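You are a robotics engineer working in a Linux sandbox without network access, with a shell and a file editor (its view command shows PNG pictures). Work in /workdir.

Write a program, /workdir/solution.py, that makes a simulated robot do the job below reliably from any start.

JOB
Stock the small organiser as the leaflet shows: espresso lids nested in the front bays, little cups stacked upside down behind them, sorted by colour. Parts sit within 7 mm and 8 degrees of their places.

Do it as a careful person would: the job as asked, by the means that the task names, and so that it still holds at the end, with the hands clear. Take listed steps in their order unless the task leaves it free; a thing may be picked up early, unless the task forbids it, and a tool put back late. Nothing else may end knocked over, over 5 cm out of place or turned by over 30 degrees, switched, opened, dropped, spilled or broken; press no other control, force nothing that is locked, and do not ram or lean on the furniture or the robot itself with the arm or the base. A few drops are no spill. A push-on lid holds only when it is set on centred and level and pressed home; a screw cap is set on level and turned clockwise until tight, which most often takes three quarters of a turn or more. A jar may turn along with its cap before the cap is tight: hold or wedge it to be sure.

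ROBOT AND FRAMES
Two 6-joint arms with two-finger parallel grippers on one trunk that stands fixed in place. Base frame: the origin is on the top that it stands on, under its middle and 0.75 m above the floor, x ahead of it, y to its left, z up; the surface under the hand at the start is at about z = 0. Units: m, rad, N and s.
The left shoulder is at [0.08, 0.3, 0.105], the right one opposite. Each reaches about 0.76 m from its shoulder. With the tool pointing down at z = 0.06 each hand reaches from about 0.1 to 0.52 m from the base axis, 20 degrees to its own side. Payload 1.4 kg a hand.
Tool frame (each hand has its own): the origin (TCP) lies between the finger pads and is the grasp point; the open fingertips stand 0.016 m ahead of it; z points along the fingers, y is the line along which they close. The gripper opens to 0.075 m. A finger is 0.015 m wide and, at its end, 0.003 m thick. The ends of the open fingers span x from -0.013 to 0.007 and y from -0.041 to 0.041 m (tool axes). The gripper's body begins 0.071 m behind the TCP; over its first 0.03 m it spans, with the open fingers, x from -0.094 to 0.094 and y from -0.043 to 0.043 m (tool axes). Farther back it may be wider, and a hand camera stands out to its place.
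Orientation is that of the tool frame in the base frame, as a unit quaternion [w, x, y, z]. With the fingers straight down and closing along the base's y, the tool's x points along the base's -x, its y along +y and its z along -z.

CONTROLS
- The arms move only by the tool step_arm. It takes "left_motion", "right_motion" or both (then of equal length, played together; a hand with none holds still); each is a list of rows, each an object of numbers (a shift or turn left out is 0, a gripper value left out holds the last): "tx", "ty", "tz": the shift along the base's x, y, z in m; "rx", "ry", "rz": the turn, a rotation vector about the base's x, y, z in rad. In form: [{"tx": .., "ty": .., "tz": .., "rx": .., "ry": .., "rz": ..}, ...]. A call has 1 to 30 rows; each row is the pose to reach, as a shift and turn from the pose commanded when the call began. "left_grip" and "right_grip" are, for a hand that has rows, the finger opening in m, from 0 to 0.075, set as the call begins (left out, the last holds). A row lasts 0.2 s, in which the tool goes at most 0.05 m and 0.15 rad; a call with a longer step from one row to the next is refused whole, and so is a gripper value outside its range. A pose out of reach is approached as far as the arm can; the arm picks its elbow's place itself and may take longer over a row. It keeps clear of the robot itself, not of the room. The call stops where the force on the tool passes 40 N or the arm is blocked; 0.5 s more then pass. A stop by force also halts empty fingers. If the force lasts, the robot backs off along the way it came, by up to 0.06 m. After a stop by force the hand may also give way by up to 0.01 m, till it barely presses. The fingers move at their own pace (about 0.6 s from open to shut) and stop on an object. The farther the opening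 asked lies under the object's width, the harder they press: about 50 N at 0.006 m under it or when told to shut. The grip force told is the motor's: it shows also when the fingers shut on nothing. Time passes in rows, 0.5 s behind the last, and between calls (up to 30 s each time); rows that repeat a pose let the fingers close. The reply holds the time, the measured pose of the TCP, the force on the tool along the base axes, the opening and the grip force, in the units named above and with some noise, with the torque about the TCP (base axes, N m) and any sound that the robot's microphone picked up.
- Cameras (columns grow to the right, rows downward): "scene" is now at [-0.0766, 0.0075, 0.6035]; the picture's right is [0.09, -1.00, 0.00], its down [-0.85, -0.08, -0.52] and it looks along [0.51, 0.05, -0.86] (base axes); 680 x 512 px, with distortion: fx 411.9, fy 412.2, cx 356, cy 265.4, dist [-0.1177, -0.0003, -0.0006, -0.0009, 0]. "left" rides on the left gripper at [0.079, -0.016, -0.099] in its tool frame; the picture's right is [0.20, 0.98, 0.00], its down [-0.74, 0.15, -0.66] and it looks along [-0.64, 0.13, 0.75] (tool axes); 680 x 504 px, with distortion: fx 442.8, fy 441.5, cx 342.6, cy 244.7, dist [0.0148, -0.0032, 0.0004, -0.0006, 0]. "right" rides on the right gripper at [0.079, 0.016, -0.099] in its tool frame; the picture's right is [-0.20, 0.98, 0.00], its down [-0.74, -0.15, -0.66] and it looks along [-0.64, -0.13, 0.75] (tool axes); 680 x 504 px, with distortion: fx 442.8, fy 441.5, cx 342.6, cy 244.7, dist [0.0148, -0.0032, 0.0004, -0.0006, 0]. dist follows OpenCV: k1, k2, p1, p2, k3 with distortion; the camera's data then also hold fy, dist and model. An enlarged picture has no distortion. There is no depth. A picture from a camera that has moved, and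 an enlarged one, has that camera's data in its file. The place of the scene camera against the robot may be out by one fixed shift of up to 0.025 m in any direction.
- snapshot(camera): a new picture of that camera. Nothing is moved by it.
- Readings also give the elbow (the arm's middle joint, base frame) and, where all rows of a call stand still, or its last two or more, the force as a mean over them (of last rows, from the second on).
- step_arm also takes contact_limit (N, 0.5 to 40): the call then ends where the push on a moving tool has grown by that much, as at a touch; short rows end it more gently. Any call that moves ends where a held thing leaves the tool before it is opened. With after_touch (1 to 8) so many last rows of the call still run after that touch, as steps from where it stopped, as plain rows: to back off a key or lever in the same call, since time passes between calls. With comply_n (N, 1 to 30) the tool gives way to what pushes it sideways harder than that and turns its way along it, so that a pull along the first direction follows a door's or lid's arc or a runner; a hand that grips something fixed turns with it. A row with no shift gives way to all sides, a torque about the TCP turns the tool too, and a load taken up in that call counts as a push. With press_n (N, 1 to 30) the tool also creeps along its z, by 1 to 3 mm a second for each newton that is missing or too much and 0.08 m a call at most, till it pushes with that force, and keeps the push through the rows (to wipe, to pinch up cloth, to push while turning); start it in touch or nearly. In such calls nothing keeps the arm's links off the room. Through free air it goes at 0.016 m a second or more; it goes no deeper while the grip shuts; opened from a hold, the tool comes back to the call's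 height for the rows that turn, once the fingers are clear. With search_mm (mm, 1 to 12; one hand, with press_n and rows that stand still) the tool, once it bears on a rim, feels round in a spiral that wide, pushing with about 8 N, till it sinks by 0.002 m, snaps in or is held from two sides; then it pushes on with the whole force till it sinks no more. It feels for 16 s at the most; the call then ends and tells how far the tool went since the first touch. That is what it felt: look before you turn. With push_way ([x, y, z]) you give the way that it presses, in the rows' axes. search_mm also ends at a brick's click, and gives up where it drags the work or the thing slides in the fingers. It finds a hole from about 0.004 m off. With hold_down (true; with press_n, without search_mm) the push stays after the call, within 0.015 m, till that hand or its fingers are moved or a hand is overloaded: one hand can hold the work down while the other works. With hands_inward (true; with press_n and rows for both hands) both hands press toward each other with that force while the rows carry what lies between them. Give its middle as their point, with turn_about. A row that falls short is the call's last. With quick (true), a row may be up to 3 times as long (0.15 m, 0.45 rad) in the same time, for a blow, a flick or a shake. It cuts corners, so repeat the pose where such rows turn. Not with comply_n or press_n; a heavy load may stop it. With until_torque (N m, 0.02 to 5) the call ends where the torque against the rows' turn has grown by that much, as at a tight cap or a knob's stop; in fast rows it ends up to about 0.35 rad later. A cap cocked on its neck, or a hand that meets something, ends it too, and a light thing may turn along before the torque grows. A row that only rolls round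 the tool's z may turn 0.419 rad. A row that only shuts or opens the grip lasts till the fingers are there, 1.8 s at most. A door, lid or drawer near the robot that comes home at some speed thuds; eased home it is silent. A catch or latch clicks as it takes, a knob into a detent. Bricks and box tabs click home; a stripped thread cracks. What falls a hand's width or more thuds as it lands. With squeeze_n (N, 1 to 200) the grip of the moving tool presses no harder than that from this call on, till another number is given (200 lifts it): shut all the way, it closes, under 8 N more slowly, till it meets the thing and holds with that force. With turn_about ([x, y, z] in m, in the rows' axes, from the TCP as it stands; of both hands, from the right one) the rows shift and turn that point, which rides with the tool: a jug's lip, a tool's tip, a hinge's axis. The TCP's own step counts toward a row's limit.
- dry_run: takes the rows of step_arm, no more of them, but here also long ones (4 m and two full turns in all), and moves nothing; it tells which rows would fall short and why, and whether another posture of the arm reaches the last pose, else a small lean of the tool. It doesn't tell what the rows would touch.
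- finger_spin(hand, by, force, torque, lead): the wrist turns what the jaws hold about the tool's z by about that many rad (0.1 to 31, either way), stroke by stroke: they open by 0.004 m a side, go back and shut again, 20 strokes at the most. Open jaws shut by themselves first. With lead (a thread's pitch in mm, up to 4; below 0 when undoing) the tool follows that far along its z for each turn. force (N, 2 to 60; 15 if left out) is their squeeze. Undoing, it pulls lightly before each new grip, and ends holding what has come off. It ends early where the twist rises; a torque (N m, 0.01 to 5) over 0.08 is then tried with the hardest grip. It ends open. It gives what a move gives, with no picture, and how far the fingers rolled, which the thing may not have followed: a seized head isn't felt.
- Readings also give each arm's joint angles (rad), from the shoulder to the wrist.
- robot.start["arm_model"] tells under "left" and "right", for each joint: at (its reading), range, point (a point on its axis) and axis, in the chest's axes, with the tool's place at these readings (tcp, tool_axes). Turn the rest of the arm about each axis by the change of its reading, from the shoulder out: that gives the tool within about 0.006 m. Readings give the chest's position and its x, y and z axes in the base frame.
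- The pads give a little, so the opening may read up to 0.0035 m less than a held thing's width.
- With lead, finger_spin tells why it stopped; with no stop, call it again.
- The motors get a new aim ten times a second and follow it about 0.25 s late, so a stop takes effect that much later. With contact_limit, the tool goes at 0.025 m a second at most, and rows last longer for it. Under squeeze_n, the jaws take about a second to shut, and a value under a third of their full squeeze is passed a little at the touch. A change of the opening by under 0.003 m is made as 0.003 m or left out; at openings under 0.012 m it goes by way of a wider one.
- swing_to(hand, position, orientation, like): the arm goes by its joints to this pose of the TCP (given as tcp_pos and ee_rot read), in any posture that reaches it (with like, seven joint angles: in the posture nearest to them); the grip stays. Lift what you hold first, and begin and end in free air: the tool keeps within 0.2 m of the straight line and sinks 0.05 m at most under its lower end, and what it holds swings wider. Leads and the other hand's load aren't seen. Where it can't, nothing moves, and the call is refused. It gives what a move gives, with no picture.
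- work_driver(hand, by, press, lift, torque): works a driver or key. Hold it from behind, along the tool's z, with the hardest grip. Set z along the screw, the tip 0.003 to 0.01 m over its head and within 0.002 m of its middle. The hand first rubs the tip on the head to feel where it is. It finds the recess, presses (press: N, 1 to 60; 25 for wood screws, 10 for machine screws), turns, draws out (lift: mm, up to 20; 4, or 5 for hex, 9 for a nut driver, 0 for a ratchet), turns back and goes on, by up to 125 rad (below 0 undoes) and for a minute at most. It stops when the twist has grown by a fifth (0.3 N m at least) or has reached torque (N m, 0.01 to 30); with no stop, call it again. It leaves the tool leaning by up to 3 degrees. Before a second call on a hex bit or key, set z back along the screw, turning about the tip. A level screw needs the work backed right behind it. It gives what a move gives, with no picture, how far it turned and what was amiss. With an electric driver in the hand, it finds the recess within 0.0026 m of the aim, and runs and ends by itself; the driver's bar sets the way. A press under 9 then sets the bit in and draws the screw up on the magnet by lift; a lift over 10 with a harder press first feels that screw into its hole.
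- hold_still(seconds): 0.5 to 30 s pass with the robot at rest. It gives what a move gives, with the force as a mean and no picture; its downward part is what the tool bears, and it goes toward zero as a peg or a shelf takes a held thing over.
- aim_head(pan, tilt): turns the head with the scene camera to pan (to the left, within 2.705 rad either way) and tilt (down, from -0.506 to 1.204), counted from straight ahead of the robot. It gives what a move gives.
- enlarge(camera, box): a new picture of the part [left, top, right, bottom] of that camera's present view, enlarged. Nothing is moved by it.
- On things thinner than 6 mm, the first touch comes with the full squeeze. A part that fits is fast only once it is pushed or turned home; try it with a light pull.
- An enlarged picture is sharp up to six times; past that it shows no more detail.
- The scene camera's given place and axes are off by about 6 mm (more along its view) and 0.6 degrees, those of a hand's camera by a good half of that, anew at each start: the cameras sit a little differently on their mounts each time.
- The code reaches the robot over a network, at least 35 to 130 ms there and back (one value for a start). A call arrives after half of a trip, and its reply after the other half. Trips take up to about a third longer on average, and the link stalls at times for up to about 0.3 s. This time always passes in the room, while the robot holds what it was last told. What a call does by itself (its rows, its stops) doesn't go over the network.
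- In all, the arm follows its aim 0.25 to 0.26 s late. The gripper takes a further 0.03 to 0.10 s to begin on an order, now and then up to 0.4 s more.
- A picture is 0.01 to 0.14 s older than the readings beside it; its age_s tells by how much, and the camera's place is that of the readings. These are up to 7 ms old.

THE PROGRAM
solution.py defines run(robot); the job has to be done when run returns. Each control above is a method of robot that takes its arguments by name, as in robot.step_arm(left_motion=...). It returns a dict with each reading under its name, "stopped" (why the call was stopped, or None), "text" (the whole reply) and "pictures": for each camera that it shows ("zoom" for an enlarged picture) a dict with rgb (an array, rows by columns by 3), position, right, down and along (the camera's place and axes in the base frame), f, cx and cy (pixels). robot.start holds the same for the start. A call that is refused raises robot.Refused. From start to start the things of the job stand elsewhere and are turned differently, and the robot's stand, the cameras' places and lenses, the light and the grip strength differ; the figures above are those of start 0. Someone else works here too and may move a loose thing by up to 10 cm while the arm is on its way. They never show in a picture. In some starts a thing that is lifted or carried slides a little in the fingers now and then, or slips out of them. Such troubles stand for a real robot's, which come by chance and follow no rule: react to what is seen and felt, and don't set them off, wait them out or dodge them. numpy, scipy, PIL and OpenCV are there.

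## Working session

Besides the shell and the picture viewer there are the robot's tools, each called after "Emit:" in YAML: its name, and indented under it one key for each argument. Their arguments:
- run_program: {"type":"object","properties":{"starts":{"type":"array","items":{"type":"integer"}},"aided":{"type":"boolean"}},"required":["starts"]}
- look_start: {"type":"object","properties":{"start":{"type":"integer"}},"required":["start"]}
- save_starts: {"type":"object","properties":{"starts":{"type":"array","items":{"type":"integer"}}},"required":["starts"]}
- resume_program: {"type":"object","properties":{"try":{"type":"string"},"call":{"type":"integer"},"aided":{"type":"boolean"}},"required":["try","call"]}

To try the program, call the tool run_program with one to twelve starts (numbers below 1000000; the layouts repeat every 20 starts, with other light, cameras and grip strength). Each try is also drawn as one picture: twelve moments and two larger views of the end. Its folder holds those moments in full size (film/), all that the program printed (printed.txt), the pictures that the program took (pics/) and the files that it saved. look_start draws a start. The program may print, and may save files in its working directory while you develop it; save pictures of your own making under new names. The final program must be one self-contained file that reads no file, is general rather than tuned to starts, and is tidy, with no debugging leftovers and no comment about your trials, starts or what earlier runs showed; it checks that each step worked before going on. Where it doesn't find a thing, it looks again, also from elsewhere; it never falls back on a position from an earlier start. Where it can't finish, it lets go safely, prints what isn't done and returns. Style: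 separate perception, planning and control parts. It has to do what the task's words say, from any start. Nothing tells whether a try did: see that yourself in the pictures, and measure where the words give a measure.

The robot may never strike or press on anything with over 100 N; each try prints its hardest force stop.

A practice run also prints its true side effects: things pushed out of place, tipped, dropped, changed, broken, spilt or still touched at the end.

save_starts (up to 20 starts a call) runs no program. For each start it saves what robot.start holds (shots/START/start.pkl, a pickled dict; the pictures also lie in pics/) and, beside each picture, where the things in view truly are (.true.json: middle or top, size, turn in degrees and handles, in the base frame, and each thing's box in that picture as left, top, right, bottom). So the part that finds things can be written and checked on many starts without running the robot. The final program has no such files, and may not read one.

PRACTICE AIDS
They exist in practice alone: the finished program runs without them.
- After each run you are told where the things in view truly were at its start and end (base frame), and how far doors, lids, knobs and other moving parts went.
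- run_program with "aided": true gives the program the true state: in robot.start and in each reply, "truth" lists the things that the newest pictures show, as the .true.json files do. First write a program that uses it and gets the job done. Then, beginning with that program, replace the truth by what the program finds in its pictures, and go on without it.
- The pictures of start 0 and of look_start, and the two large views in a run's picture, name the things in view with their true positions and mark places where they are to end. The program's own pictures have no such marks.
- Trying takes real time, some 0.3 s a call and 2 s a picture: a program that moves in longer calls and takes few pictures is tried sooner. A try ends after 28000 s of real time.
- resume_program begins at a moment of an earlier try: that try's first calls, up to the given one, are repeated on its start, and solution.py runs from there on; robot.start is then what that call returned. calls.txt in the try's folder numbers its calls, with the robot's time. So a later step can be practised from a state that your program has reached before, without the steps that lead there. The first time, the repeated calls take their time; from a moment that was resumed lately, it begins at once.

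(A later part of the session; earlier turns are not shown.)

```bash
cd /workdir; cat src/e_survey.py src/f_arm_model.py
```

```text
# =============================================================================
# Perception: the whole table in the scene camera
# =============================================================================

GRID_PITCH = 4 * MM
GRID_ORIGIN = np.array([-0.1, -0.64])
GRID = GRID_ORIGIN + GRID_PITCH * np.stack(np.meshgrid(np.arange(210), np.arange(320), indexing="ij"), -1)
TALLEST = 0.15


@dataclass(eq=False)
class Part:
    shape: RoundShape
    colour: str
    pose: np.ndarray    # its yaw is that of the part's mark

    @property
    def place(self):
        return self.pose[:3, 3]

    def __str__(self):
        return f"{self.colour} {self.shape.name} at ({self.place[0]:.3f}, {self.place[1]:.3f})"


def flat_shifts(xs, ys, z=0.0):
    return np.stack(np.meshgrid(xs, ys, [z], indexing="ij"), -1).reshape(-1, 3)


def on_table(view, point):
    """Where the line of sight through the point meets the table."""
    return view.eye + (point - view.eye) * view.eye[2] / (view.eye[2] - point[2])


def find_organiser(view):
    """The organiser anywhere before the robot, in a picture of the whole table."""
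    starts = []
    for x, y, yaw in itertools.product((0.27, 0.41), (-0.2, 0.0, 0.2), np.arange(-30, 31, 5) * DEG):
        shifts = flat_shifts(np.arange(-0.07, 0.07, 0.005), np.arange(-0.1, 0.1, 0.005))
        scores = score_shifts(view, ORGANISER, upright((x, y, 0), yaw), shifts, 2.5)
        starts.append((scores.max(), upright((x, y, 0) + shifts[scores.argmax()], yaw)))
    starts.sort(key=lambda start: -start[0])
    spread = belief(0.02, 0.7 * DEG, yaw=5 * DEG)
    return max((fit_outline(view, ORGANISER, pose, spread) for _, pose in starts[:6]), key=lambda fit: fit.merit)


def round_things(view):
    """Whatever looks like a lid or a cup standing on the table, the likeliest first: (shape, fit)."""
    tile, steps = 0.08, np.arange(-0.04, 0.04, 0.0025)
    xs, ys = 0.08 + tile * np.arange(7), -0.48 + tile * np.arange(13)
    shifts, spread, found = flat_shifts(steps, steps), belief(0.005, 0.3 * DEG, height=0.002), []
    for shape in (LID, CUP):
        scores = np.block([[score_shifts(view, shape, make_pose((x, y, 0)), shifts, 1, 50).reshape(len(steps), -1)
                            for y in ys] for x in xs])
        peaks = np.argwhere((scores >= ndimage.maximum_filter(scores, 9)) & (scores > 0.15))
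        for i, j in sorted(peaks, key=lambda peak: -scores[tuple(peak)])[:30]:
            pose = make_pose((xs[0] + steps[0] + 0.0025 * i, ys[0] + steps[0] + 0.0025 * j, 0))
            fit = fit_outline(view, shape, pose, spread, widths=(1.5, 1.0, 0.8))
            if fit.seen > 0.5 and fit.merit > 0.36:
                found.append((shape, fit))
    return sorted(found, key=lambda item: -item[1].merit)


def clutter_heights(view, organiser):
    """How high something unknown may stand on each grid cell, given where the view shows bare table or mat."""
    level = np.log(cv2.GaussianBlur(view.rgb, (0, 0), 1.5) + 6)
    sample = view.project(apply(organiser, flat_shifts(np.linspace(-0.18, -0.11, 8), np.linspace(-0.1, 0.1, 12))))
    relative = level - np.median(view.read(sample[None], level)[0], 0)
    slope = np.hypot(*np.gradient(level.mean(2)))
    table = (relative.mean(2) > -1.0) & (relative[..., 0] - relative[..., 2] < 0.3) & (slope < 0.035)
    mat = (relative[..., 0] - relative[..., 1] > 0.3) & (relative[..., 0] > -1.8)
    _, nearest = ndimage.distance_transform_edt(view.open == 0, return_indices=True)
    table = ndimage.binary_opening(table[tuple(nearest)], np.ones((3, 3)))
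    labels, count = ndimage.label(table)
    large = np.flatnonzero(np.bincount(labels.ravel(), minlength=count + 1) > 2500)
    bare = np.isin(labels, large[large > 0]) | ndimage.binary_opening(mat[tuple(nearest)], np.ones((3, 3)))
    taken = ndimage.binary_opening(~bare, np.ones((8, 8))).astype(np.float32)
    heights, standing = np.zeros(GRID.shape[:2]), np.ones(GRID.shape[:2], bool)
    for z in np.arange(0, TALLEST + 0.001, 0.01):
        standing &= view.read(view.project(np.dstack([GRID, np.full(GRID.shape[:2], z)])), taken) > 0.5
        heights[standing] = z
    return heights


class Table:
    """What is known of the things on the table."""

    def __init__(self):
        self.organiser = None
        self.loose = []
        self.stocked = {bay: [] for bay in LEAFLET}    # the parts' poses in the organiser
        self.clutter = None

    def lacking(self, bay):
        return bay.count - len(self.stocked[bay])

    def loose_for(self, bay):
        return [part for part in self.loose if part.shape is bay.shape and part.colour == bay.colour]

    def all_found(self):
        return all(len(self.loose_for(bay)) >= self.lacking(bay) for bay in LEAFLET)

    def in_bays(self, but=None):
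        return [Part(bay.shape, bay.colour, self.organiser @ pose)
                for bay in LEAFLET if bay is not but for pose in self.stocked[bay]]

    def bay_at(self, place):
        local = apply(inverse(self.organiser), place)
        return next((bay for bay in LEAFLET if np.all(np.abs(local - bay.floor)[:2] < BAY_HALF_SIZE)), None)

    def is_free(self, place):
        """Whether a part that isn't known yet could stand here."""
        outside = np.abs(apply(inverse(self.organiser), place)[:2]) - (ORGANISER.half_depth, ORGANISER.half_width)
        return outside.max() > 0.02 and all(np.linalg.norm(part.place - place) > 0.052 for part in self.loose)


class Surveyor:
    """Keeps the table up to date with the scene camera. The arms must be out of its sight."""
    AIMS = ((0.0, 0.95), (-0.45, 0.95), (0.45, 0.95), (0.0, 1.2))

    def __init__(self, robot, table):
        self.robot, self.table = robot, table
        self.aim = None
        self.lift, self.twist = 0.0, np.eye(3)    # by which the camera's given pose is put right

    def _view(self, picture):
        view = View(picture)
        view.pose = make_pose(view.eye + self.lift * UP, view.pose[:3, :3] @ self.twist)
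        return view

    def wide(self, aim):
        if aim != self.aim:
            self.robot.aim_head(pan=aim[0], tilt=aim[1])
            self.aim = aim
        return self._view(self.robot.snapshot(camera="scene")["pictures"]["scene"])

    def enlarged(self, wide, points):
        """A new, enlarged picture of where these points lie in the wide view."""
        pixels, whole = wide.project(points), np.array([wide.width, wide.height])
        size = whole * np.clip(((np.ptp(pixels, axis=0) + 24) / whole).max(), 1 / 5, 1)
        corner = np.clip((pixels.min(0) + pixels.max(0) - size) / 2, 0, whole - size)
        box = [int(value) for value in (*corner, *(corner + size))]
        return self._view(self.robot.enlarge(camera="scene", box=box)["pictures"]["zoom"])

    def survey(self):
        """Returns whether the organiser was found."""
        for aim in self.AIMS:
            wide = self.wide(aim)
            if self._track_organiser(wide):
                break
        else:
            return False
        if aim != self.AIMS[0]:
            wide = self.wide(self.AIMS[0])
        self.table.loose = [part for part in self.table.loose if self._still_there(wide, part)]
        self._cover(wide, [])
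        if not self.table.all_found():
            self._discover(wide)
        for aim in self.AIMS[1:]:
            if not self.table.all_found():
                self._discover(self._cover(self.wide(aim), []))
        self.table.clutter = clutter_heights(self._cover(wide, self.table.loose), self.table.organiser)
        return True

    def _cover(self, view, parts):
        view.cover(apply(self.table.organiser, ORGANISER.hull()), 2)
        for part in parts + self.table.in_bays():
            view.cover(apply(part.pose, part.shape.hull()), 3)
        return view

    def _track_organiser(self, wide):
        known = self.table.organiser
        if known is not None:
            fit = fit_outline(wide, ORGANISER, known, belief(4 * MM, 0.05 * DEG, yaw=2 * DEG, height=0.2 * MM))
            step = difference(fit.pose, known)
            if fit.merit > 0.4 and np.linalg.norm(step[:3]) < 2 * MM and abs(step[5]) < 1 * DEG:
                return True
        fit = find_organiser(wide)
        if fit.merit < 0.35:
            return False
        close = self.enlarged(wide, apply(fit.pose, ORGANISER.hull()))
        tilt = 0.7 * DEG if known is None else 0.1 * DEG
        fit = search_outline(close, ORGANISER, upright(fit.pose[:3, 3], yaw_of(fit.pose)),
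                             belief(0.015, tilt, yaw=2 * DEG), 6 * MM, 8 * MM)
        if fit.merit < 0.4:
            return False
        if known is None:
            level = upright((0, 0, 0), yaw_of(fit.pose))[:3, :3] @ fit.pose[:3, :3].T
            place = close.eye + level @ (fit.pose[:3, 3] - close.eye)
            self.lift, self.twist = -place[2], close.pose[:3, :3].T @ level @ close.pose[:3, :3]
            wide.pose = make_pose(wide.eye + self.lift * UP, wide.pose[:3, :3] @ self.twist)
            self.table.organiser = upright(place * (1, 1, 0), yaw_of(fit.pose))
        else:
            self.table.organiser = upright(on_table(close, fit.pose[:3, 3]), yaw_of(fit.pose))
        return True

    def _still_there(self, wide, part):
        fit = fit_outline(wide, part.shape, part.pose, belief(3 * MM, 0.3 * DEG, height=1 * MM), widths=(1.5, 1.0, 0.8))
        return fit.merit > 0.36 and np.linalg.norm(fit.pose[:3, 3] - part.place) < 4 * MM

    def _discover(self, wide):
        """Adds the parts that the wide view hints at and an enlarged one bears out."""
        hints = [(shape, fit.pose) for shape, fit in round_things(wide)]
        for _ in range(8):
            hints = [hint for hint in hints if self.table.is_free(hint[1][:3, 3])]
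            if not hints or self.table.all_found():
                return
            near = [np.linalg.norm(pose[:3, 3] - hints[0][1][:3, 3]) < 0.15 for _, pose in hints]
            group = list(itertools.compress(hints, near))
            hints = list(itertools.compress(hints, np.logical_not(near)))
            close = self.enlarged(wide, np.vstack([apply(pose, shape.hull()) for shape, pose in group]))
            spread = belief(5 * MM, 0.3 * DEG, height=3 * MM)
            fits = [(shape, search_outline(close, shape, pose, spread, 6 * MM, tries=2)) for shape, pose in group]
            for shape, fit in sorted(fits, key=lambda item: -item[1].merit):
                self._admit(close, shape, fit)

    def _admit(self, view, shape, fit):
        place, colour = on_table(view, fit.pose[:3, 3]), colour_of(view, shape, fit.pose)
        if fit.merit > 0.42 and colour and self.table.is_free(place):
            angle = mark_turn(view, shape, fit.pose, colour)
            if angle is not None or fit.merit > 0.6:
                yaw = yaw_of(fit.pose) + (angle or 0.0)
                self.table.loose.append(Part(shape, colour, upright(place, yaw)))


# =============================================================================
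# Planning: the arm's kinematics, and how far its readings are out
# =============================================================================

def tool_pose(position, yaw, lean):
    """Fingers down and closing level, their tips leaning by lean toward the heading yaw."""
    return make_pose(position, turn(yaw * UP) @ turn((0, -lean, 0)) @ np.diag([-1.0, 1.0, -1.0]))


def all_moved(poses, steps):
    result = poses.copy()
    result[:, :3, 3] += steps[:, :3]
    result[:, :3, :3] = Rotation.from_rotvec(steps[:, 3:]).as_matrix() @ poses[:, :3, :3]
    return result


class ArmModel:
    """Tells joints from tool poses, and learns from pictures where the tool truly is for a reading.

    The error is taken to come from offsets and sag of the joints and from a shift of the whole arm against
    the table as the scene camera has it. All methods take stacks of poses or joint angles.
    """
    SPREADS = np.r_[np.array([1.5, 1.5, 2, 3, 3, 3]) * DEG, np.array([3, 3, 15, 15]) * DEG,
                    np.full(3, 15 * MM), np.full(3, 0.6 * DEG)]
    SCATTER = belief(3 * MM, 0.6 * DEG)

    def __init__(self, model, chest):
        self.used = np.flatnonzero(np.any(model["axis"], axis=1))
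        self.rest, self.limits, axes, points = (np.array(model[key])[self.used]
                                                for key in ("at", "range", "axis", "point"))
        self.axes, self.points = axes / np.linalg.norm(axes, axis=1, keepdims=True), points + chest
        self.tool = make_pose(np.add(model["tcp"], chest),
                              Rotation.from_matrix(np.transpose(model["tool_axes"])).as_matrix())
        self.foot = self.points[0, :2]
        self.errors, self.spread = np.zeros(len(self.SPREADS)), np.diag(self.SPREADS ** 2)

    def forget(self, share=1.0):
        """Trusts what has been learnt less by this share."""
        self.errors *= 1 - share
        self.spread += share * (np.diag(self.SPREADS ** 2) - self.spread)

    @property
    def shift(self):
        """Of the whole arm along the table."""
        return self.errors[10:12]

    def heading(self, position):
        return np.arctan2(position[..., 1] - self.foot[1], position[..., 0] - self.foot[0])

    def forward(self, joints):
        """Tool poses as they would be read, and their Jacobians."""
        poses, axes, points = np.tile(np.eye(4), (len(joints), 1, 1)), [], []
        for axis, point, angles in zip(self.axes, self.points, (joints - self.rest).T):
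            axes.append(poses[:, :3, :3] @ axis)
            points.append(poses[:, :3, :3] @ point + poses[:, :3, 3])
            link = np.tile(np.eye(4), (len(joints), 1, 1))
            link[:, :3, :3] = Rotation.from_rotvec(np.outer(angles, axis)).as_matrix()
            link[:, :3, 3] = point - link[:, :3, :3] @ point
            poses = poses @ link
        poses, axes, points = poses @ self.tool, np.stack(axes, 2), np.stack(points, 2)
        return poses, np.concatenate([np.cross(axes, poses[:, :3, 3:] - points, axis=1), axes], 1)

    def _effects(self, joints):
        """How each of the errors moves the tool."""
        poses, jacobians = self.forward(joints)
        to_weight = apply(poses, (-0.03, 0, -0.1)) - poses[:, :3, 3]
        levers = jacobians[:, 2] + np.cross(jacobians[:, 3:], to_weight[:, :, None], axis=1)[:, 2]
        whole = np.tile(np.eye(6), (len(joints), 1, 1))
        whole[:, :3, 3:] = np.cross(np.eye(3)[None], (poses[:, :3, 3] - self.points[0])[:, :, None], axis=1)
        return np.concatenate([jacobians, (jacobians * levers[:, None])[:, :, 1:5], whole], 2)

    def true_pose(self, reading, joints):
        return moved(reading, self._effects(joints[None])[0] @ self.errors)

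    def doubt(self, joints):
        """The covariance of the true pose."""
        effects = self._effects(joints[None])[0]
        return effects @ self.spread @ effects.T + self.SCATTER

    def learn(self, joints, step, spread):
        """Takes in that the tool lay by step (with covariance spread) from where it was believed to be."""
        effects = self._effects(joints[None])[0]
        gain = self.spread @ effects.T @ np.linalg.inv(self.doubt(joints) + spread)
        self.errors += gain @ step
        self.spread -= gain @ effects @ self.spread

    def solve(self, goals, margin=0.0):
        """For true tool poses: the poses to be read there, the joints, and whether the arm gets there."""
        joints = np.tile(self.rest, (len(goals), 1))
        heading = self.heading(apply(goals, (-0.044, 0, -0.165)))
        roll = wrap(np.arctan2(-goals[:, 0, 1], goals[:, 1, 1]) - heading)
        joints[:, 0], joints[:, 5] = heading * np.sign(self.axes[0, 2]), roll * np.sign(self.axes[5, 2])
        weights, readings = np.array([1, 1, 1, 0.2, 0.2, 0.2]), goals
        for count in range(16):
            joints = np.clip(joints, self.limits[:, 0] + margin, self.limits[:, 1] - margin)
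            if count in (5, 10):
                readings = all_moved(goals, -self._effects(joints) @ self.errors)
            poses, jacobians = self.forward(joints)
            turns = Rotation.from_matrix(readings[:, :3, :3] @ poses[:, :3, :3].transpose(0, 2, 1)).as_rotvec()
            lacking, jacobians = np.c_[readings[:, :3, 3] - poses[:, :3, 3], turns] * weights, jacobians * weights[:, None]
            transposed = jacobians.transpose(0, 2, 1)
            steps = np.linalg.solve(transposed @ jacobians + 1e-4 * np.eye(6), transposed @ lacking[..., None])[..., 0]
            joints = joints + steps / np.maximum(np.abs(steps).max(1, keepdims=True) / 0.5, 1)
        return readings, joints, np.linalg.norm(lacking, axis=1) < 1 * MM

    def way(self, start, end, count):
        """True poses from start to end that turn the joints evenly and climb evenly."""
        joints = self.solve(np.array([start, end]))[1]
        joints = np.linspace(joints[0], joints[1], count)
        poses = all_moved(self.forward(joints)[0], self._effects(joints) @ self.errors)
        poses[:, 2, 3] = np.linspace(start[2, 3], end[2, 3], count)
        poses[0], poses[-1] = start, end
        return poses
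```

```bash
cd /workdir; cat src/g_planner.py src/h_control.py
```

```text
# =============================================================================
# Planning: room for the gripper, grasps and routes
# =============================================================================

OPEN = 75 * MM
YAWS = np.arange(72) * 5 * DEG
LEANS = np.array([-10, 0, 10, 17, 24, 31]) * DEG
HOVER = 25 * MM
STANDOFF = make_pose((22 * MM, 0, -75 * MM))    # from a grasp to where the hand's camera first looks


@dataclass(frozen=True)
class Handling:
    """How a shape is held. Both shapes give, so the fingers are set to an opening and not to a force."""
    tip_height: float    # of the fingertips over the part's foot
    axis_at: float       # where the part's axis crosses the fingers, along the tool's z
    width: float         # of the part where it is held
    closed: float
    released: float
    drop: float          # how far over its seat on another part it is let go


HANDLING = {LID: Handling(0.0, 16 * MM, 64.5 * MM, 62 * MM, 68.5 * MM, 1.5 * MM),
            CUP: Handling(36 * MM, 10 * MM, 51.5 * MM, 46.5 * MM, OPEN, 6 * MM)}


def grasp_pose(shape, yaw, lean):
    """The tool in the frame of the part that it holds."""
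    tool, handling = tool_pose((0, 0, 0), yaw, lean), HANDLING[shape]
    lowest = apply(tool, np.array([(6, 0, 16), (-6, 0, 16)]) * MM)[:, 2].min()
    on_axis = apply(tool, (7.5 * MM * lean if shape is LID else 0.0, 0, handling.axis_at))
    return shifted(tool, np.r_[-on_axis[:2], handling.tip_height - lowest])


GRASPS = {shape: np.array([[grasp_pose(shape, yaw, lean) for lean in LEANS] for yaw in YAWS]) for shape in HANDLING}


def gripper_points(gap):
    """Points on the fingers, the gripper's body, the wrist and the camera, in the tool frame."""
    points = []
    for z in np.arange(16, -71, -5):
        far, pad = np.interp(z, (-60, -30, -5, 16), (-48, -35, -23, -6)), gap / 2 / MM
        outer = pad + 2.6 + 0.3 * (16 - z)
        points += itertools.product(np.linspace(far, 7, 3), (-outer, -pad, pad, outer), (z,))
    points += itertools.product(np.linspace(-94, 20, 8), np.linspace(-45, 45, 5), (-71, -100))
    points += [(x, y, z) for x, z in ((94, -85), (109, -103), (63, -113), (40, -100)) for y in (-38, 0, 38)]
    points += [p for z in (-130, -165) for p in ring(35, z, np.arange(8) * np.pi / 4) + (-44, 0, 0)]
    return np.array(points) * MM


def shortfall(value, wanted, unit):
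    return (np.maximum(wanted - value, 0) / unit) ** 2


def all_shifted(poses, shifts):
    result = poses.copy()
    result[..., :3, 3] += shifts
    return result


class Room:
    """Tells how far points are from what stands on the table."""
    LAYER, LAYERS = 0.01, 30
    POST_RADIUS = 0.045

    def __init__(self, table, posts):
        self.table, self.posts = table, posts
        floor = np.dstack([GRID, np.zeros(GRID.shape[:2])])
        heights = np.where(table.clutter >= TALLEST, self.LAYER * self.LAYERS, table.clutter)
        heights[self._to_organiser(floor) < 25 * MM] = 0
        for part in table.loose:
            heights[np.linalg.norm(GRID - part.place[:2], axis=2) < part.shape.radius + 8 * MM] = 0
        self.field = np.ones((self.LAYERS, *heights.shape))
        for layer in range(1, self.LAYERS):
            taken = heights >= (layer - 0.5) * self.LAYER
            across = cv2.distanceTransform(np.uint8(~taken), cv2.DIST_L2, 5)
            across -= cv2.distanceTransform(np.uint8(taken), cv2.DIST_L2, 5)
            self.field[layer] = np.minimum(across * GRID_PITCH, np.maximum(self.field[layer - 1], 0) + self.LAYER)
        self.field[0] = self.field[1]

    def _to_organiser(self, points, bay=None):
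        """The organiser counts as solid but for the given bay."""
        x, y, z = np.moveaxis(apply(inverse(self.table.organiser), points), -1, 0)
        top = np.interp(x, (-ORGANISER.half_depth, ORGANISER.knee), (ORGANISER.front_height, ORGANISER.height))
        distance = np.maximum.reduce([np.abs(x) - ORGANISER.half_depth, np.abs(y) - ORGANISER.half_width, z - top])
        if bay is None:
            return distance
        return np.maximum(distance, np.minimum(BAY_HALF_SIZE[0] - np.abs(x - bay.floor[0]),
                                               BAY_HALF_SIZE[1] - np.abs(y - bay.floor[1])))

    def to_known(self, points, without=None, bay=None):
        """The least distance of each set of points from known things, but for one part and one bay's stack."""
        distance = self._to_organiser(points, bay)
        for post in self.posts:
            distance = np.minimum(distance, np.linalg.norm(points[..., :2] - post, axis=-1) - self.POST_RADIUS)
        for part in self.table.loose + self.table.in_bays(but=bay):
            if part is not without:
                x, y, z = np.moveaxis(apply(inverse(part.pose), points), -1, 0)
                radius = np.interp(z, (0, part.shape.height), (part.shape.radius, part.shape.top_radius))
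                distance = np.minimum(distance, np.maximum.reduce(
                    [np.hypot(x, y) - radius, z - part.shape.height, -z]))
        return distance.min(-1)

    def to_clutter(self, points):
        """The same for unknown things; less than 0 inside them."""
        cells = np.concatenate([points[..., 2:] / self.LAYER, (points[..., :2] - GRID_ORIGIN) / GRID_PITCH], -1)
        return ndimage.map_coordinates(self.field, np.moveaxis(cells, -1, 0), order=1, mode="nearest").min(-1)


@dataclass
class Site:
    """The pose of a part where it is taken or set down."""
    pose: np.ndarray
    bay: Bay = None
    hover: float = HOVER    # from this far above, the hand goes straight down

    def look_from(self, tools):
        """For tool poses at the site, those from which the hand's camera looks at it first."""
        if self.bay is None:
            return tools @ STANDOFF
        return all_shifted(tools, np.cross(UP, tools[..., :3, 1]) * 30 * MM + (self.hover + 15 * MM) * UP)


@dataclass
class Move:
    hand: str
    part: Part
    grasp: np.ndarray    # the tool in the part's frame
    target: Site
    cost: float


class Planner:
    """Chooses the next move. A part that no one grasp brings into its bay turned right is set down between two."""
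    REGRASP_COST = 3.0
    LEAN_COSTS = np.array([2.0, 1.0, 0.5, 0.0, 0.0, 0.7])

    def __init__(self, table, models, failures):
        self.table, self.models, self.failures = table, models, failures
        feet = [model.foot + model.shift for model in models.values()]
        self.room = Room(table, [*feet, np.mean(feet, axis=0) - (0.06, 0)])

    def site_at(self, pose):
        bay = self.table.bay_at(pose[:3, 3])
        if bay is None:
            return Site(pose)
        walls = ORGANISER.height if bay.floor[0] > 0 else ORGANISER.cross_height
        tops = [below[2, 3] + bay.shape.height for below in self.table.stocked[bay]]
        return Site(pose, bay, max([walls, *tops]) + 7 * MM - pose[2, 3])

    def _costs(self, shape, site, part=None):
        """What speaks against each grasp at this site: hands x yaws x leans, infinite where it can't be done."""
        tools = site.pose @ GRASPS[shape].reshape(-1, 4, 4)
        looks = site.look_from(tools)
        points = gripper_points(OPEN if site.bay is None else HANDLING[shape].released)
        low, high = apply(tools, points), apply(looks, points)
        room = self.room.to_known(low, part, site.bay)
        costs = shortfall(room, 12 * MM, 6 * MM) + shortfall(room, 3 * MM, 1.5 * MM)
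        costs += shortfall(self.room.to_known(high, part, site.bay), 15 * MM, 6 * MM)
        costs += sum(shortfall(self.room.to_clutter(p), 18 * MM, 8 * MM) for p in (low, high))
        costs[room < -2 * MM] = np.inf
        if site.bay is not None:
            costs[tools[:, :3, 1] @ self.table.organiser[:3, 1] < -0.2] = np.inf
        costs = np.array([costs + self._strain(self.models[hand], tools, looks, points, np.isfinite(costs))
                          for hand in HANDS])
        for hand, failed in self.failures:
            shift = np.linalg.norm(tools[:, :3, 3] - failed[:3, 3], axis=1)
            angle = np.linalg.norm(tools[:, :3, :3] - failed[:3, :3], axis=(1, 2)) / np.sqrt(2)
            costs[HANDS.index(hand)] += 4 * np.exp(-(shift / 0.03) ** 2 - (angle / (20 * DEG)) ** 2)
        return costs.reshape(len(HANDS), len(YAWS), len(LEANS)) + self.LEAN_COSTS

    @staticmethod
    def _strain(model, tools, looks, points, wanted):
        """How far the wrist is twisted, and how near the arm comes to its own foot and to the ends of its reach."""
        strain = np.full(len(tools), np.inf)
        outward = ring(15 * MM, 0, model.heading(tools[:, :3, 3]))
        if wanted.any() and np.linalg.norm(tools[0, :2, 3] - model.foot) < 0.65:
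            goals = np.vstack([tools[wanted], looks[wanted], all_shifted(tools, outward)[wanted]])
            readings, joints, reached = model.solve(goals, margin=0.06)
            spare = np.minimum(joints - model.limits[:, 0], model.limits[:, 1] - joints)
            costs = shortfall(spare, 0.25, 0.2).sum(1) + 0.3 * ((joints - model.rest)[:, 4:] ** 2).sum(1)
            to_foot = np.linalg.norm(apply(readings, points)[..., :2] - model.foot, axis=2).min(1)
            costs += shortfall(to_foot, 70 * MM, 4 * MM)
            strain[wanted] = np.where(reached, costs, np.inf).reshape(3, -1).max(0)
        return strain

    def _spots(self, part):
        """Free places on the table, well apart, where the part could be set down."""
        places = flat_shifts(np.arange(0.13, 0.36, 0.02), np.arange(-0.3, 0.31, 0.02))
        points = places[:, None] + np.vstack([ring(r, 10 * MM, np.arange(12) * np.pi / 6) for r in (0, 33 * MM)])
        room = np.minimum(self.room.to_known(points, part), self.room.to_clutter(points))
        spots = []
        for index in np.argsort(-np.minimum(room, 50 * MM) + 0.05 * np.abs(places[:, 1])):
            if room[index] > 15 * MM and all(np.linalg.norm(places[index] - spot) > 0.065 for spot in spots):
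                spots.append(places[index])
        return spots[:7]

    def next_move(self, bay, held=None):
        """The cheapest move toward one more part in the bay, or None. held is the move whose part is in the hand."""
        seat, shape = self.site_at(self.table.organiser @ bay.seat(len(self.table.stocked[bay]))), bay.shape
        puts = self._costs(shape, seat)
        turned = np.roll(puts, -round(shape.period / YAWS[1]), axis=1)
        if held is None:
            picks = {part: self._costs(shape, self.site_at(part.pose), part) for part in self.table.loose_for(bay)}
        else:
            picks = {held.part: self._only(held)}
        moves = []
        for part, costs in picks.items():
            for put, yaw in ((puts, 0.0), (turned, shape.period)):
                moves.append(self._cheapest(part, costs + put, self.site_at(seat.pose @ upright((0, 0, 0), yaw))))
        puts = np.minimum(puts, turned)
        for part, costs in sorted(picks.items(), key=lambda item: item[1].min()):
            if costs.min() + puts.min() + self.REGRASP_COST < min(move.cost for move in moves):
                moves += [self._by_way_of(part, costs, spot, puts) for spot in self._spots(part)]
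        return min((move for move in moves if np.isfinite(move.cost)), key=lambda move: move.cost, default=None)

    def setting_down(self, held):
        """The cheapest move that just frees the hand, or None."""
        moves = [self._by_way_of(held.part, self._only(held), spot, None) for spot in self._spots(held.part)]
        return min((move for move in moves if np.isfinite(move.cost)), key=lambda move: move.cost, default=None)

    @staticmethod
    def _only(held):
        """Costs that allow no grasp but the one in use."""
        apart = np.abs(GRASPS[held.part.shape] - held.grasp).sum((2, 3))
        return np.where((np.array(HANDS) == held.hand)[:, None, None] & (apart == apart.min()), 0.0, np.inf)

    @staticmethod
    def _cheapest(part, costs, target):
        hand, yaw, lean = np.unravel_index(np.argmin(costs), costs.shape)
        return Move(HANDS[hand], part, GRASPS[part.shape][yaw, lean], target, costs.min())

    def _by_way_of(self, part, picks, spot, puts):
        """The first of two moves, with the part set down at spot at the turn that suits both best."""
        there = self._costs(part.shape, Site(make_pose(spot)), part)
        there = np.array([np.roll(there, -index, axis=1) for index in range(len(YAWS))])
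        onward = np.zeros(len(YAWS)) if puts is None else (there + puts).min((1, 2, 3))
        onward = ndimage.maximum_filter1d(onward, 3, mode="wrap") + self.REGRASP_COST
        best = np.argmin((there + picks).min((1, 2, 3)) + onward)
        return self._cheapest(part, there[best] + picks + onward[best], Site(upright(spot, YAWS[best])))

    def route(self, hand, start, end, points):
        """Tool poses from start to end, as low as leaves room round these points of the tool."""
        model, routes = self.models[hand], []
        for height in np.arange(min(start[2, 3], end[2, 3]), max(start[2, 3], end[2, 3], 0.2) + 0.01, 0.015):
            way = model.way(self._raised(model, start, height), self._raised(model, end, height), 16)
            swept = apply(way, points)
            cost = shortfall(self.room.to_known(swept), 20 * MM, 8 * MM).sum()
            cost += shortfall(self.room.to_clutter(swept), 20 * MM, 20 * MM).sum() + height / 0.03
            routes.append((cost, [*way, end]))
        return min(routes, key=lambda route: route[0])[1]

    @staticmethod
    def _raised(model, pose, height):
        """The pose lifted to this height, and drawn in as far as the arm needs for that."""
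        if height <= pose[2, 3]:
            return pose
        inward = np.outer(np.arange(0, 0.1, 0.015), ring(-1, 0, np.array([model.heading(pose[:3, 3])]))[0])
        poses = all_shifted(np.tile(pose, (len(inward), 1, 1)), inward + (height - pose[2, 3]) * UP)
        reached = model.solve(poses, margin=0.03)[2]
        return poses[np.argmax(reached)] if reached.any() else pose


# =============================================================================
# Control: one arm with its gripper and camera
# =============================================================================

ROW_KEYS = ("tx", "ty", "tz", "rx", "ry", "rz")


class Trouble(Exception):
    """A step did not work out; the table has to be looked at afresh."""


class Arm:
    def __init__(self, robot, name):
        self.robot, self.name, self.state = robot, name, robot.start
        self.side = 1 if name == "left" else -1
        self.model = ArmModel(robot.start["arm_model"][name], robot.start["chest position"])
        self.mount = inverse(self.reading) @ View(robot.start["pictures"][name]).pose
        self.ready, self.rest = (tool_pose(np.r_[self.model.foot, 0] + ring(0.19, 0.15, np.array([heading]))[0],
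                                           heading, 10 * DEG) for heading in (0.0, self.side * 70 * DEG))

    @property
    def reading(self):
        w, x, y, z = self.state[f"{self.name}_ee_rot"]
        return make_pose(self.state[f"{self.name}_tcp_pos"], Rotation.from_quat([x, y, z, w]).as_matrix())

    @property
    def joints(self):
        return np.array(self.state[f"{self.name}_joint angles"])[self.model.used]

    @property
    def pose(self):
        """Where the tool is believed to be truly."""
        return self.model.true_pose(self.reading, self.joints)

    @property
    def gap(self):
        return self.state[f"{self.name}_finger_gap"]

    def step(self, steps, grip=None):
        """Plays rows of shifts and turns from the pose last commanded."""
        options = {f"{self.name}_motion": [dict(zip(ROW_KEYS, map(float, step))) for step in steps]}
        if grip is not None:
            options[f"{self.name}_grip"] = float(grip)
        try:
            self.state = self.robot.step_arm(**options)
        except self.robot.Refused as refusal:
            raise Trouble(f"the {self.name} arm refused a move: {refusal}")
        if self.state["stopped"]:
            raise Trouble(f"the {self.name} arm stopped: {self.state['stopped']}")

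    def grip(self, opening):
        self.step([np.zeros(6)], opening)

    def follow(self, goals, pace=0.03, grip=None):
        """Moves through these true poses, pace metres a row."""
        corners = [self.reading, *self.model.solve(np.array(goals))[0]]
        steps = np.array([difference(b, a) for a, b in zip(corners, corners[1:])])
        lengths = np.maximum(np.linalg.norm(steps[:, :3], axis=1) / pace, np.linalg.norm(steps[:, 3:], axis=1) / 0.14)
        marks = np.r_[0, np.cumsum(lengths + 1e-9)]
        places = np.interp(np.linspace(0, marks[-1], int(marks[-1]) + 2)[1:], marks, np.arange(len(marks)))
        legs = np.minimum(places.astype(int), len(steps) - 1)
        rows = [moved(corners[leg], (place - leg) * steps[leg]) for leg, place in zip(legs, places)]
        origin = corners[0]
        for first in range(0, len(rows), 20):
            batch = rows[first:first + 20]
            self.step([difference(row, origin) for row in batch], grip)
            origin = batch[-1]

    def near(self, goal, within):
        step = difference(goal, self.pose)
        return np.linalg.norm(step[:3]) < within and np.linalg.norm(step[3:]) < 0.6 * DEG * within / MM

    def settle(self, goal, within=1.5 * MM):
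        """Works off what the soft joints leave of the way to goal."""
        for _ in range(3):
            if self.near(goal, within):
                return
            self.follow([goal])
        if not self.near(goal, within + 5 * MM):
            raise Trouble(f"the {self.name} arm does not get to where it should")

    def descend(self, goal):
        """Goes down to goal ever more slowly, so that each leg works off the lag of the one before."""
        for above, pace in ((20 * MM, 0.012), (7 * MM, 0.008), (0.0, 0.004)):
            stage = shifted(goal, above * UP)
            if self.pose[2, 3] > stage[2, 3] + 0.5 * above:
                self.follow([stage], pace)
                log('down', err=difference(goal, self.pose), arm=self)  #DEV
                if not self.near(stage, 7 * MM):
                    raise Trouble(f"something is in the {self.name} hand's way")
        if self.pose[2, 3] > goal[2, 3] + 2 * MM:
            self.follow([goal])
            log('down+', err=difference(goal, self.pose), arm=self)  #DEV

    def view(self):
        """A new picture of the hand's camera, with the fingers masked."""
        view = View(self.robot.snapshot(camera=self.name)["pictures"][self.name], self.pose @ self.mount)
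        for hull in FingersShape(self.gap).hulls():
            view.cover(apply(self.pose, hull))
        return view

    def find_mount(self, picture):
        """Measures the camera's true place on the gripper from how it sees the fingers; tells if that worked."""
        fit = search_outline(View(picture, self.mount), FingersShape(self.gap), np.eye(4),
                             belief(3 * MM, 0.3 * DEG), 8 * MM, 4 * MM)
        log('mount', fit=fit, err=difference(fit.pose, np.eye(4)))  #DEV
        if fit.support > 0.55:
            self.mount = inverse(fit.pose) @ self.mount
        return fit.support > 0.55

    def locate(self, view, shape, pose):
        """Finds a thing that stands near pose, and learns from that where the tool is.

        Returns the thing's pose as the tool now has it, or None. The view's pose is brought up to date.
        """
        tool, carry = self.pose, np.eye(6)
        carry[:3, 3:] = np.cross(np.eye(3), pose[:3, 3] - tool[:3, 3]).T
        doubt = carry @ self.model.doubt(self.joints) @ carry.T
        reach = min(5 * MM + 2.5 * np.sqrt(np.diag(doubt)[:3].max()), 0.06)
        yaws = np.array([0, -4, 4]) * DEG if shape is ORGANISER else (0.0,)
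        spread = 2 * doubt + belief(reach / 2, 0.0, yaw=3 * DEG, height=0.0)
        fit = search_outline(view, shape, pose, spread, reach, min(reach / 2, 0.016), yaws)
        log('locate', fit=fit, err=difference(fit.pose, pose))  #DEV
        if fit.support < 0.45 or fit.seen < 0.12:
            self.model.forget(0.05)
            return None
        in_tool = inverse(tool) @ fit.pose
        noise = belief(2 * MM, 0.1 * DEG, yaw=0.5 * DEG if shape is ORGANISER else 1.0, height=0.5 * MM)
        back = np.linalg.inv(carry)
        self.model.learn(self.joints, back @ difference(pose, fit.pose), back @ (4 * fit.spread + noise) @ back.T)
        view.pose = self.pose @ self.mount
        return self.pose @ in_tool

    def see_held(self, view, part, in_hand):
        """The part's pose in the tool, looked for near in_hand; None if it isn't there. The view then masks it."""
        closing = in_hand[1, :3]
        squeeze = min(self.gap / HANDLING[part.shape].width, 1.0)
        warp = np.eye(3) + (squeeze - 1) * np.outer(closing, closing)
        fit = search_outline(view, SqueezedShape(part.shape, warp), self.pose @ in_hand,
                             belief(4 * MM, 3 * DEG), 8 * MM)
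        if fit.support < 0.42:
            log('held?', fit=fit, arm=self)  #DEV
            return None
        angle = mark_turn(view, part.shape, fit.pose @ make_pose(rotation=warp), part.colour)
        seen = fit.pose @ upright((0, 0, 0), angle or 0.0)
        log('held', fit=fit, err=difference(seen, self.pose @ in_hand), arm=self, mark=angle)  #DEV
        view.cover(apply(seen, part.shape.hull()))
        return inverse(self.pose) @ seen
```

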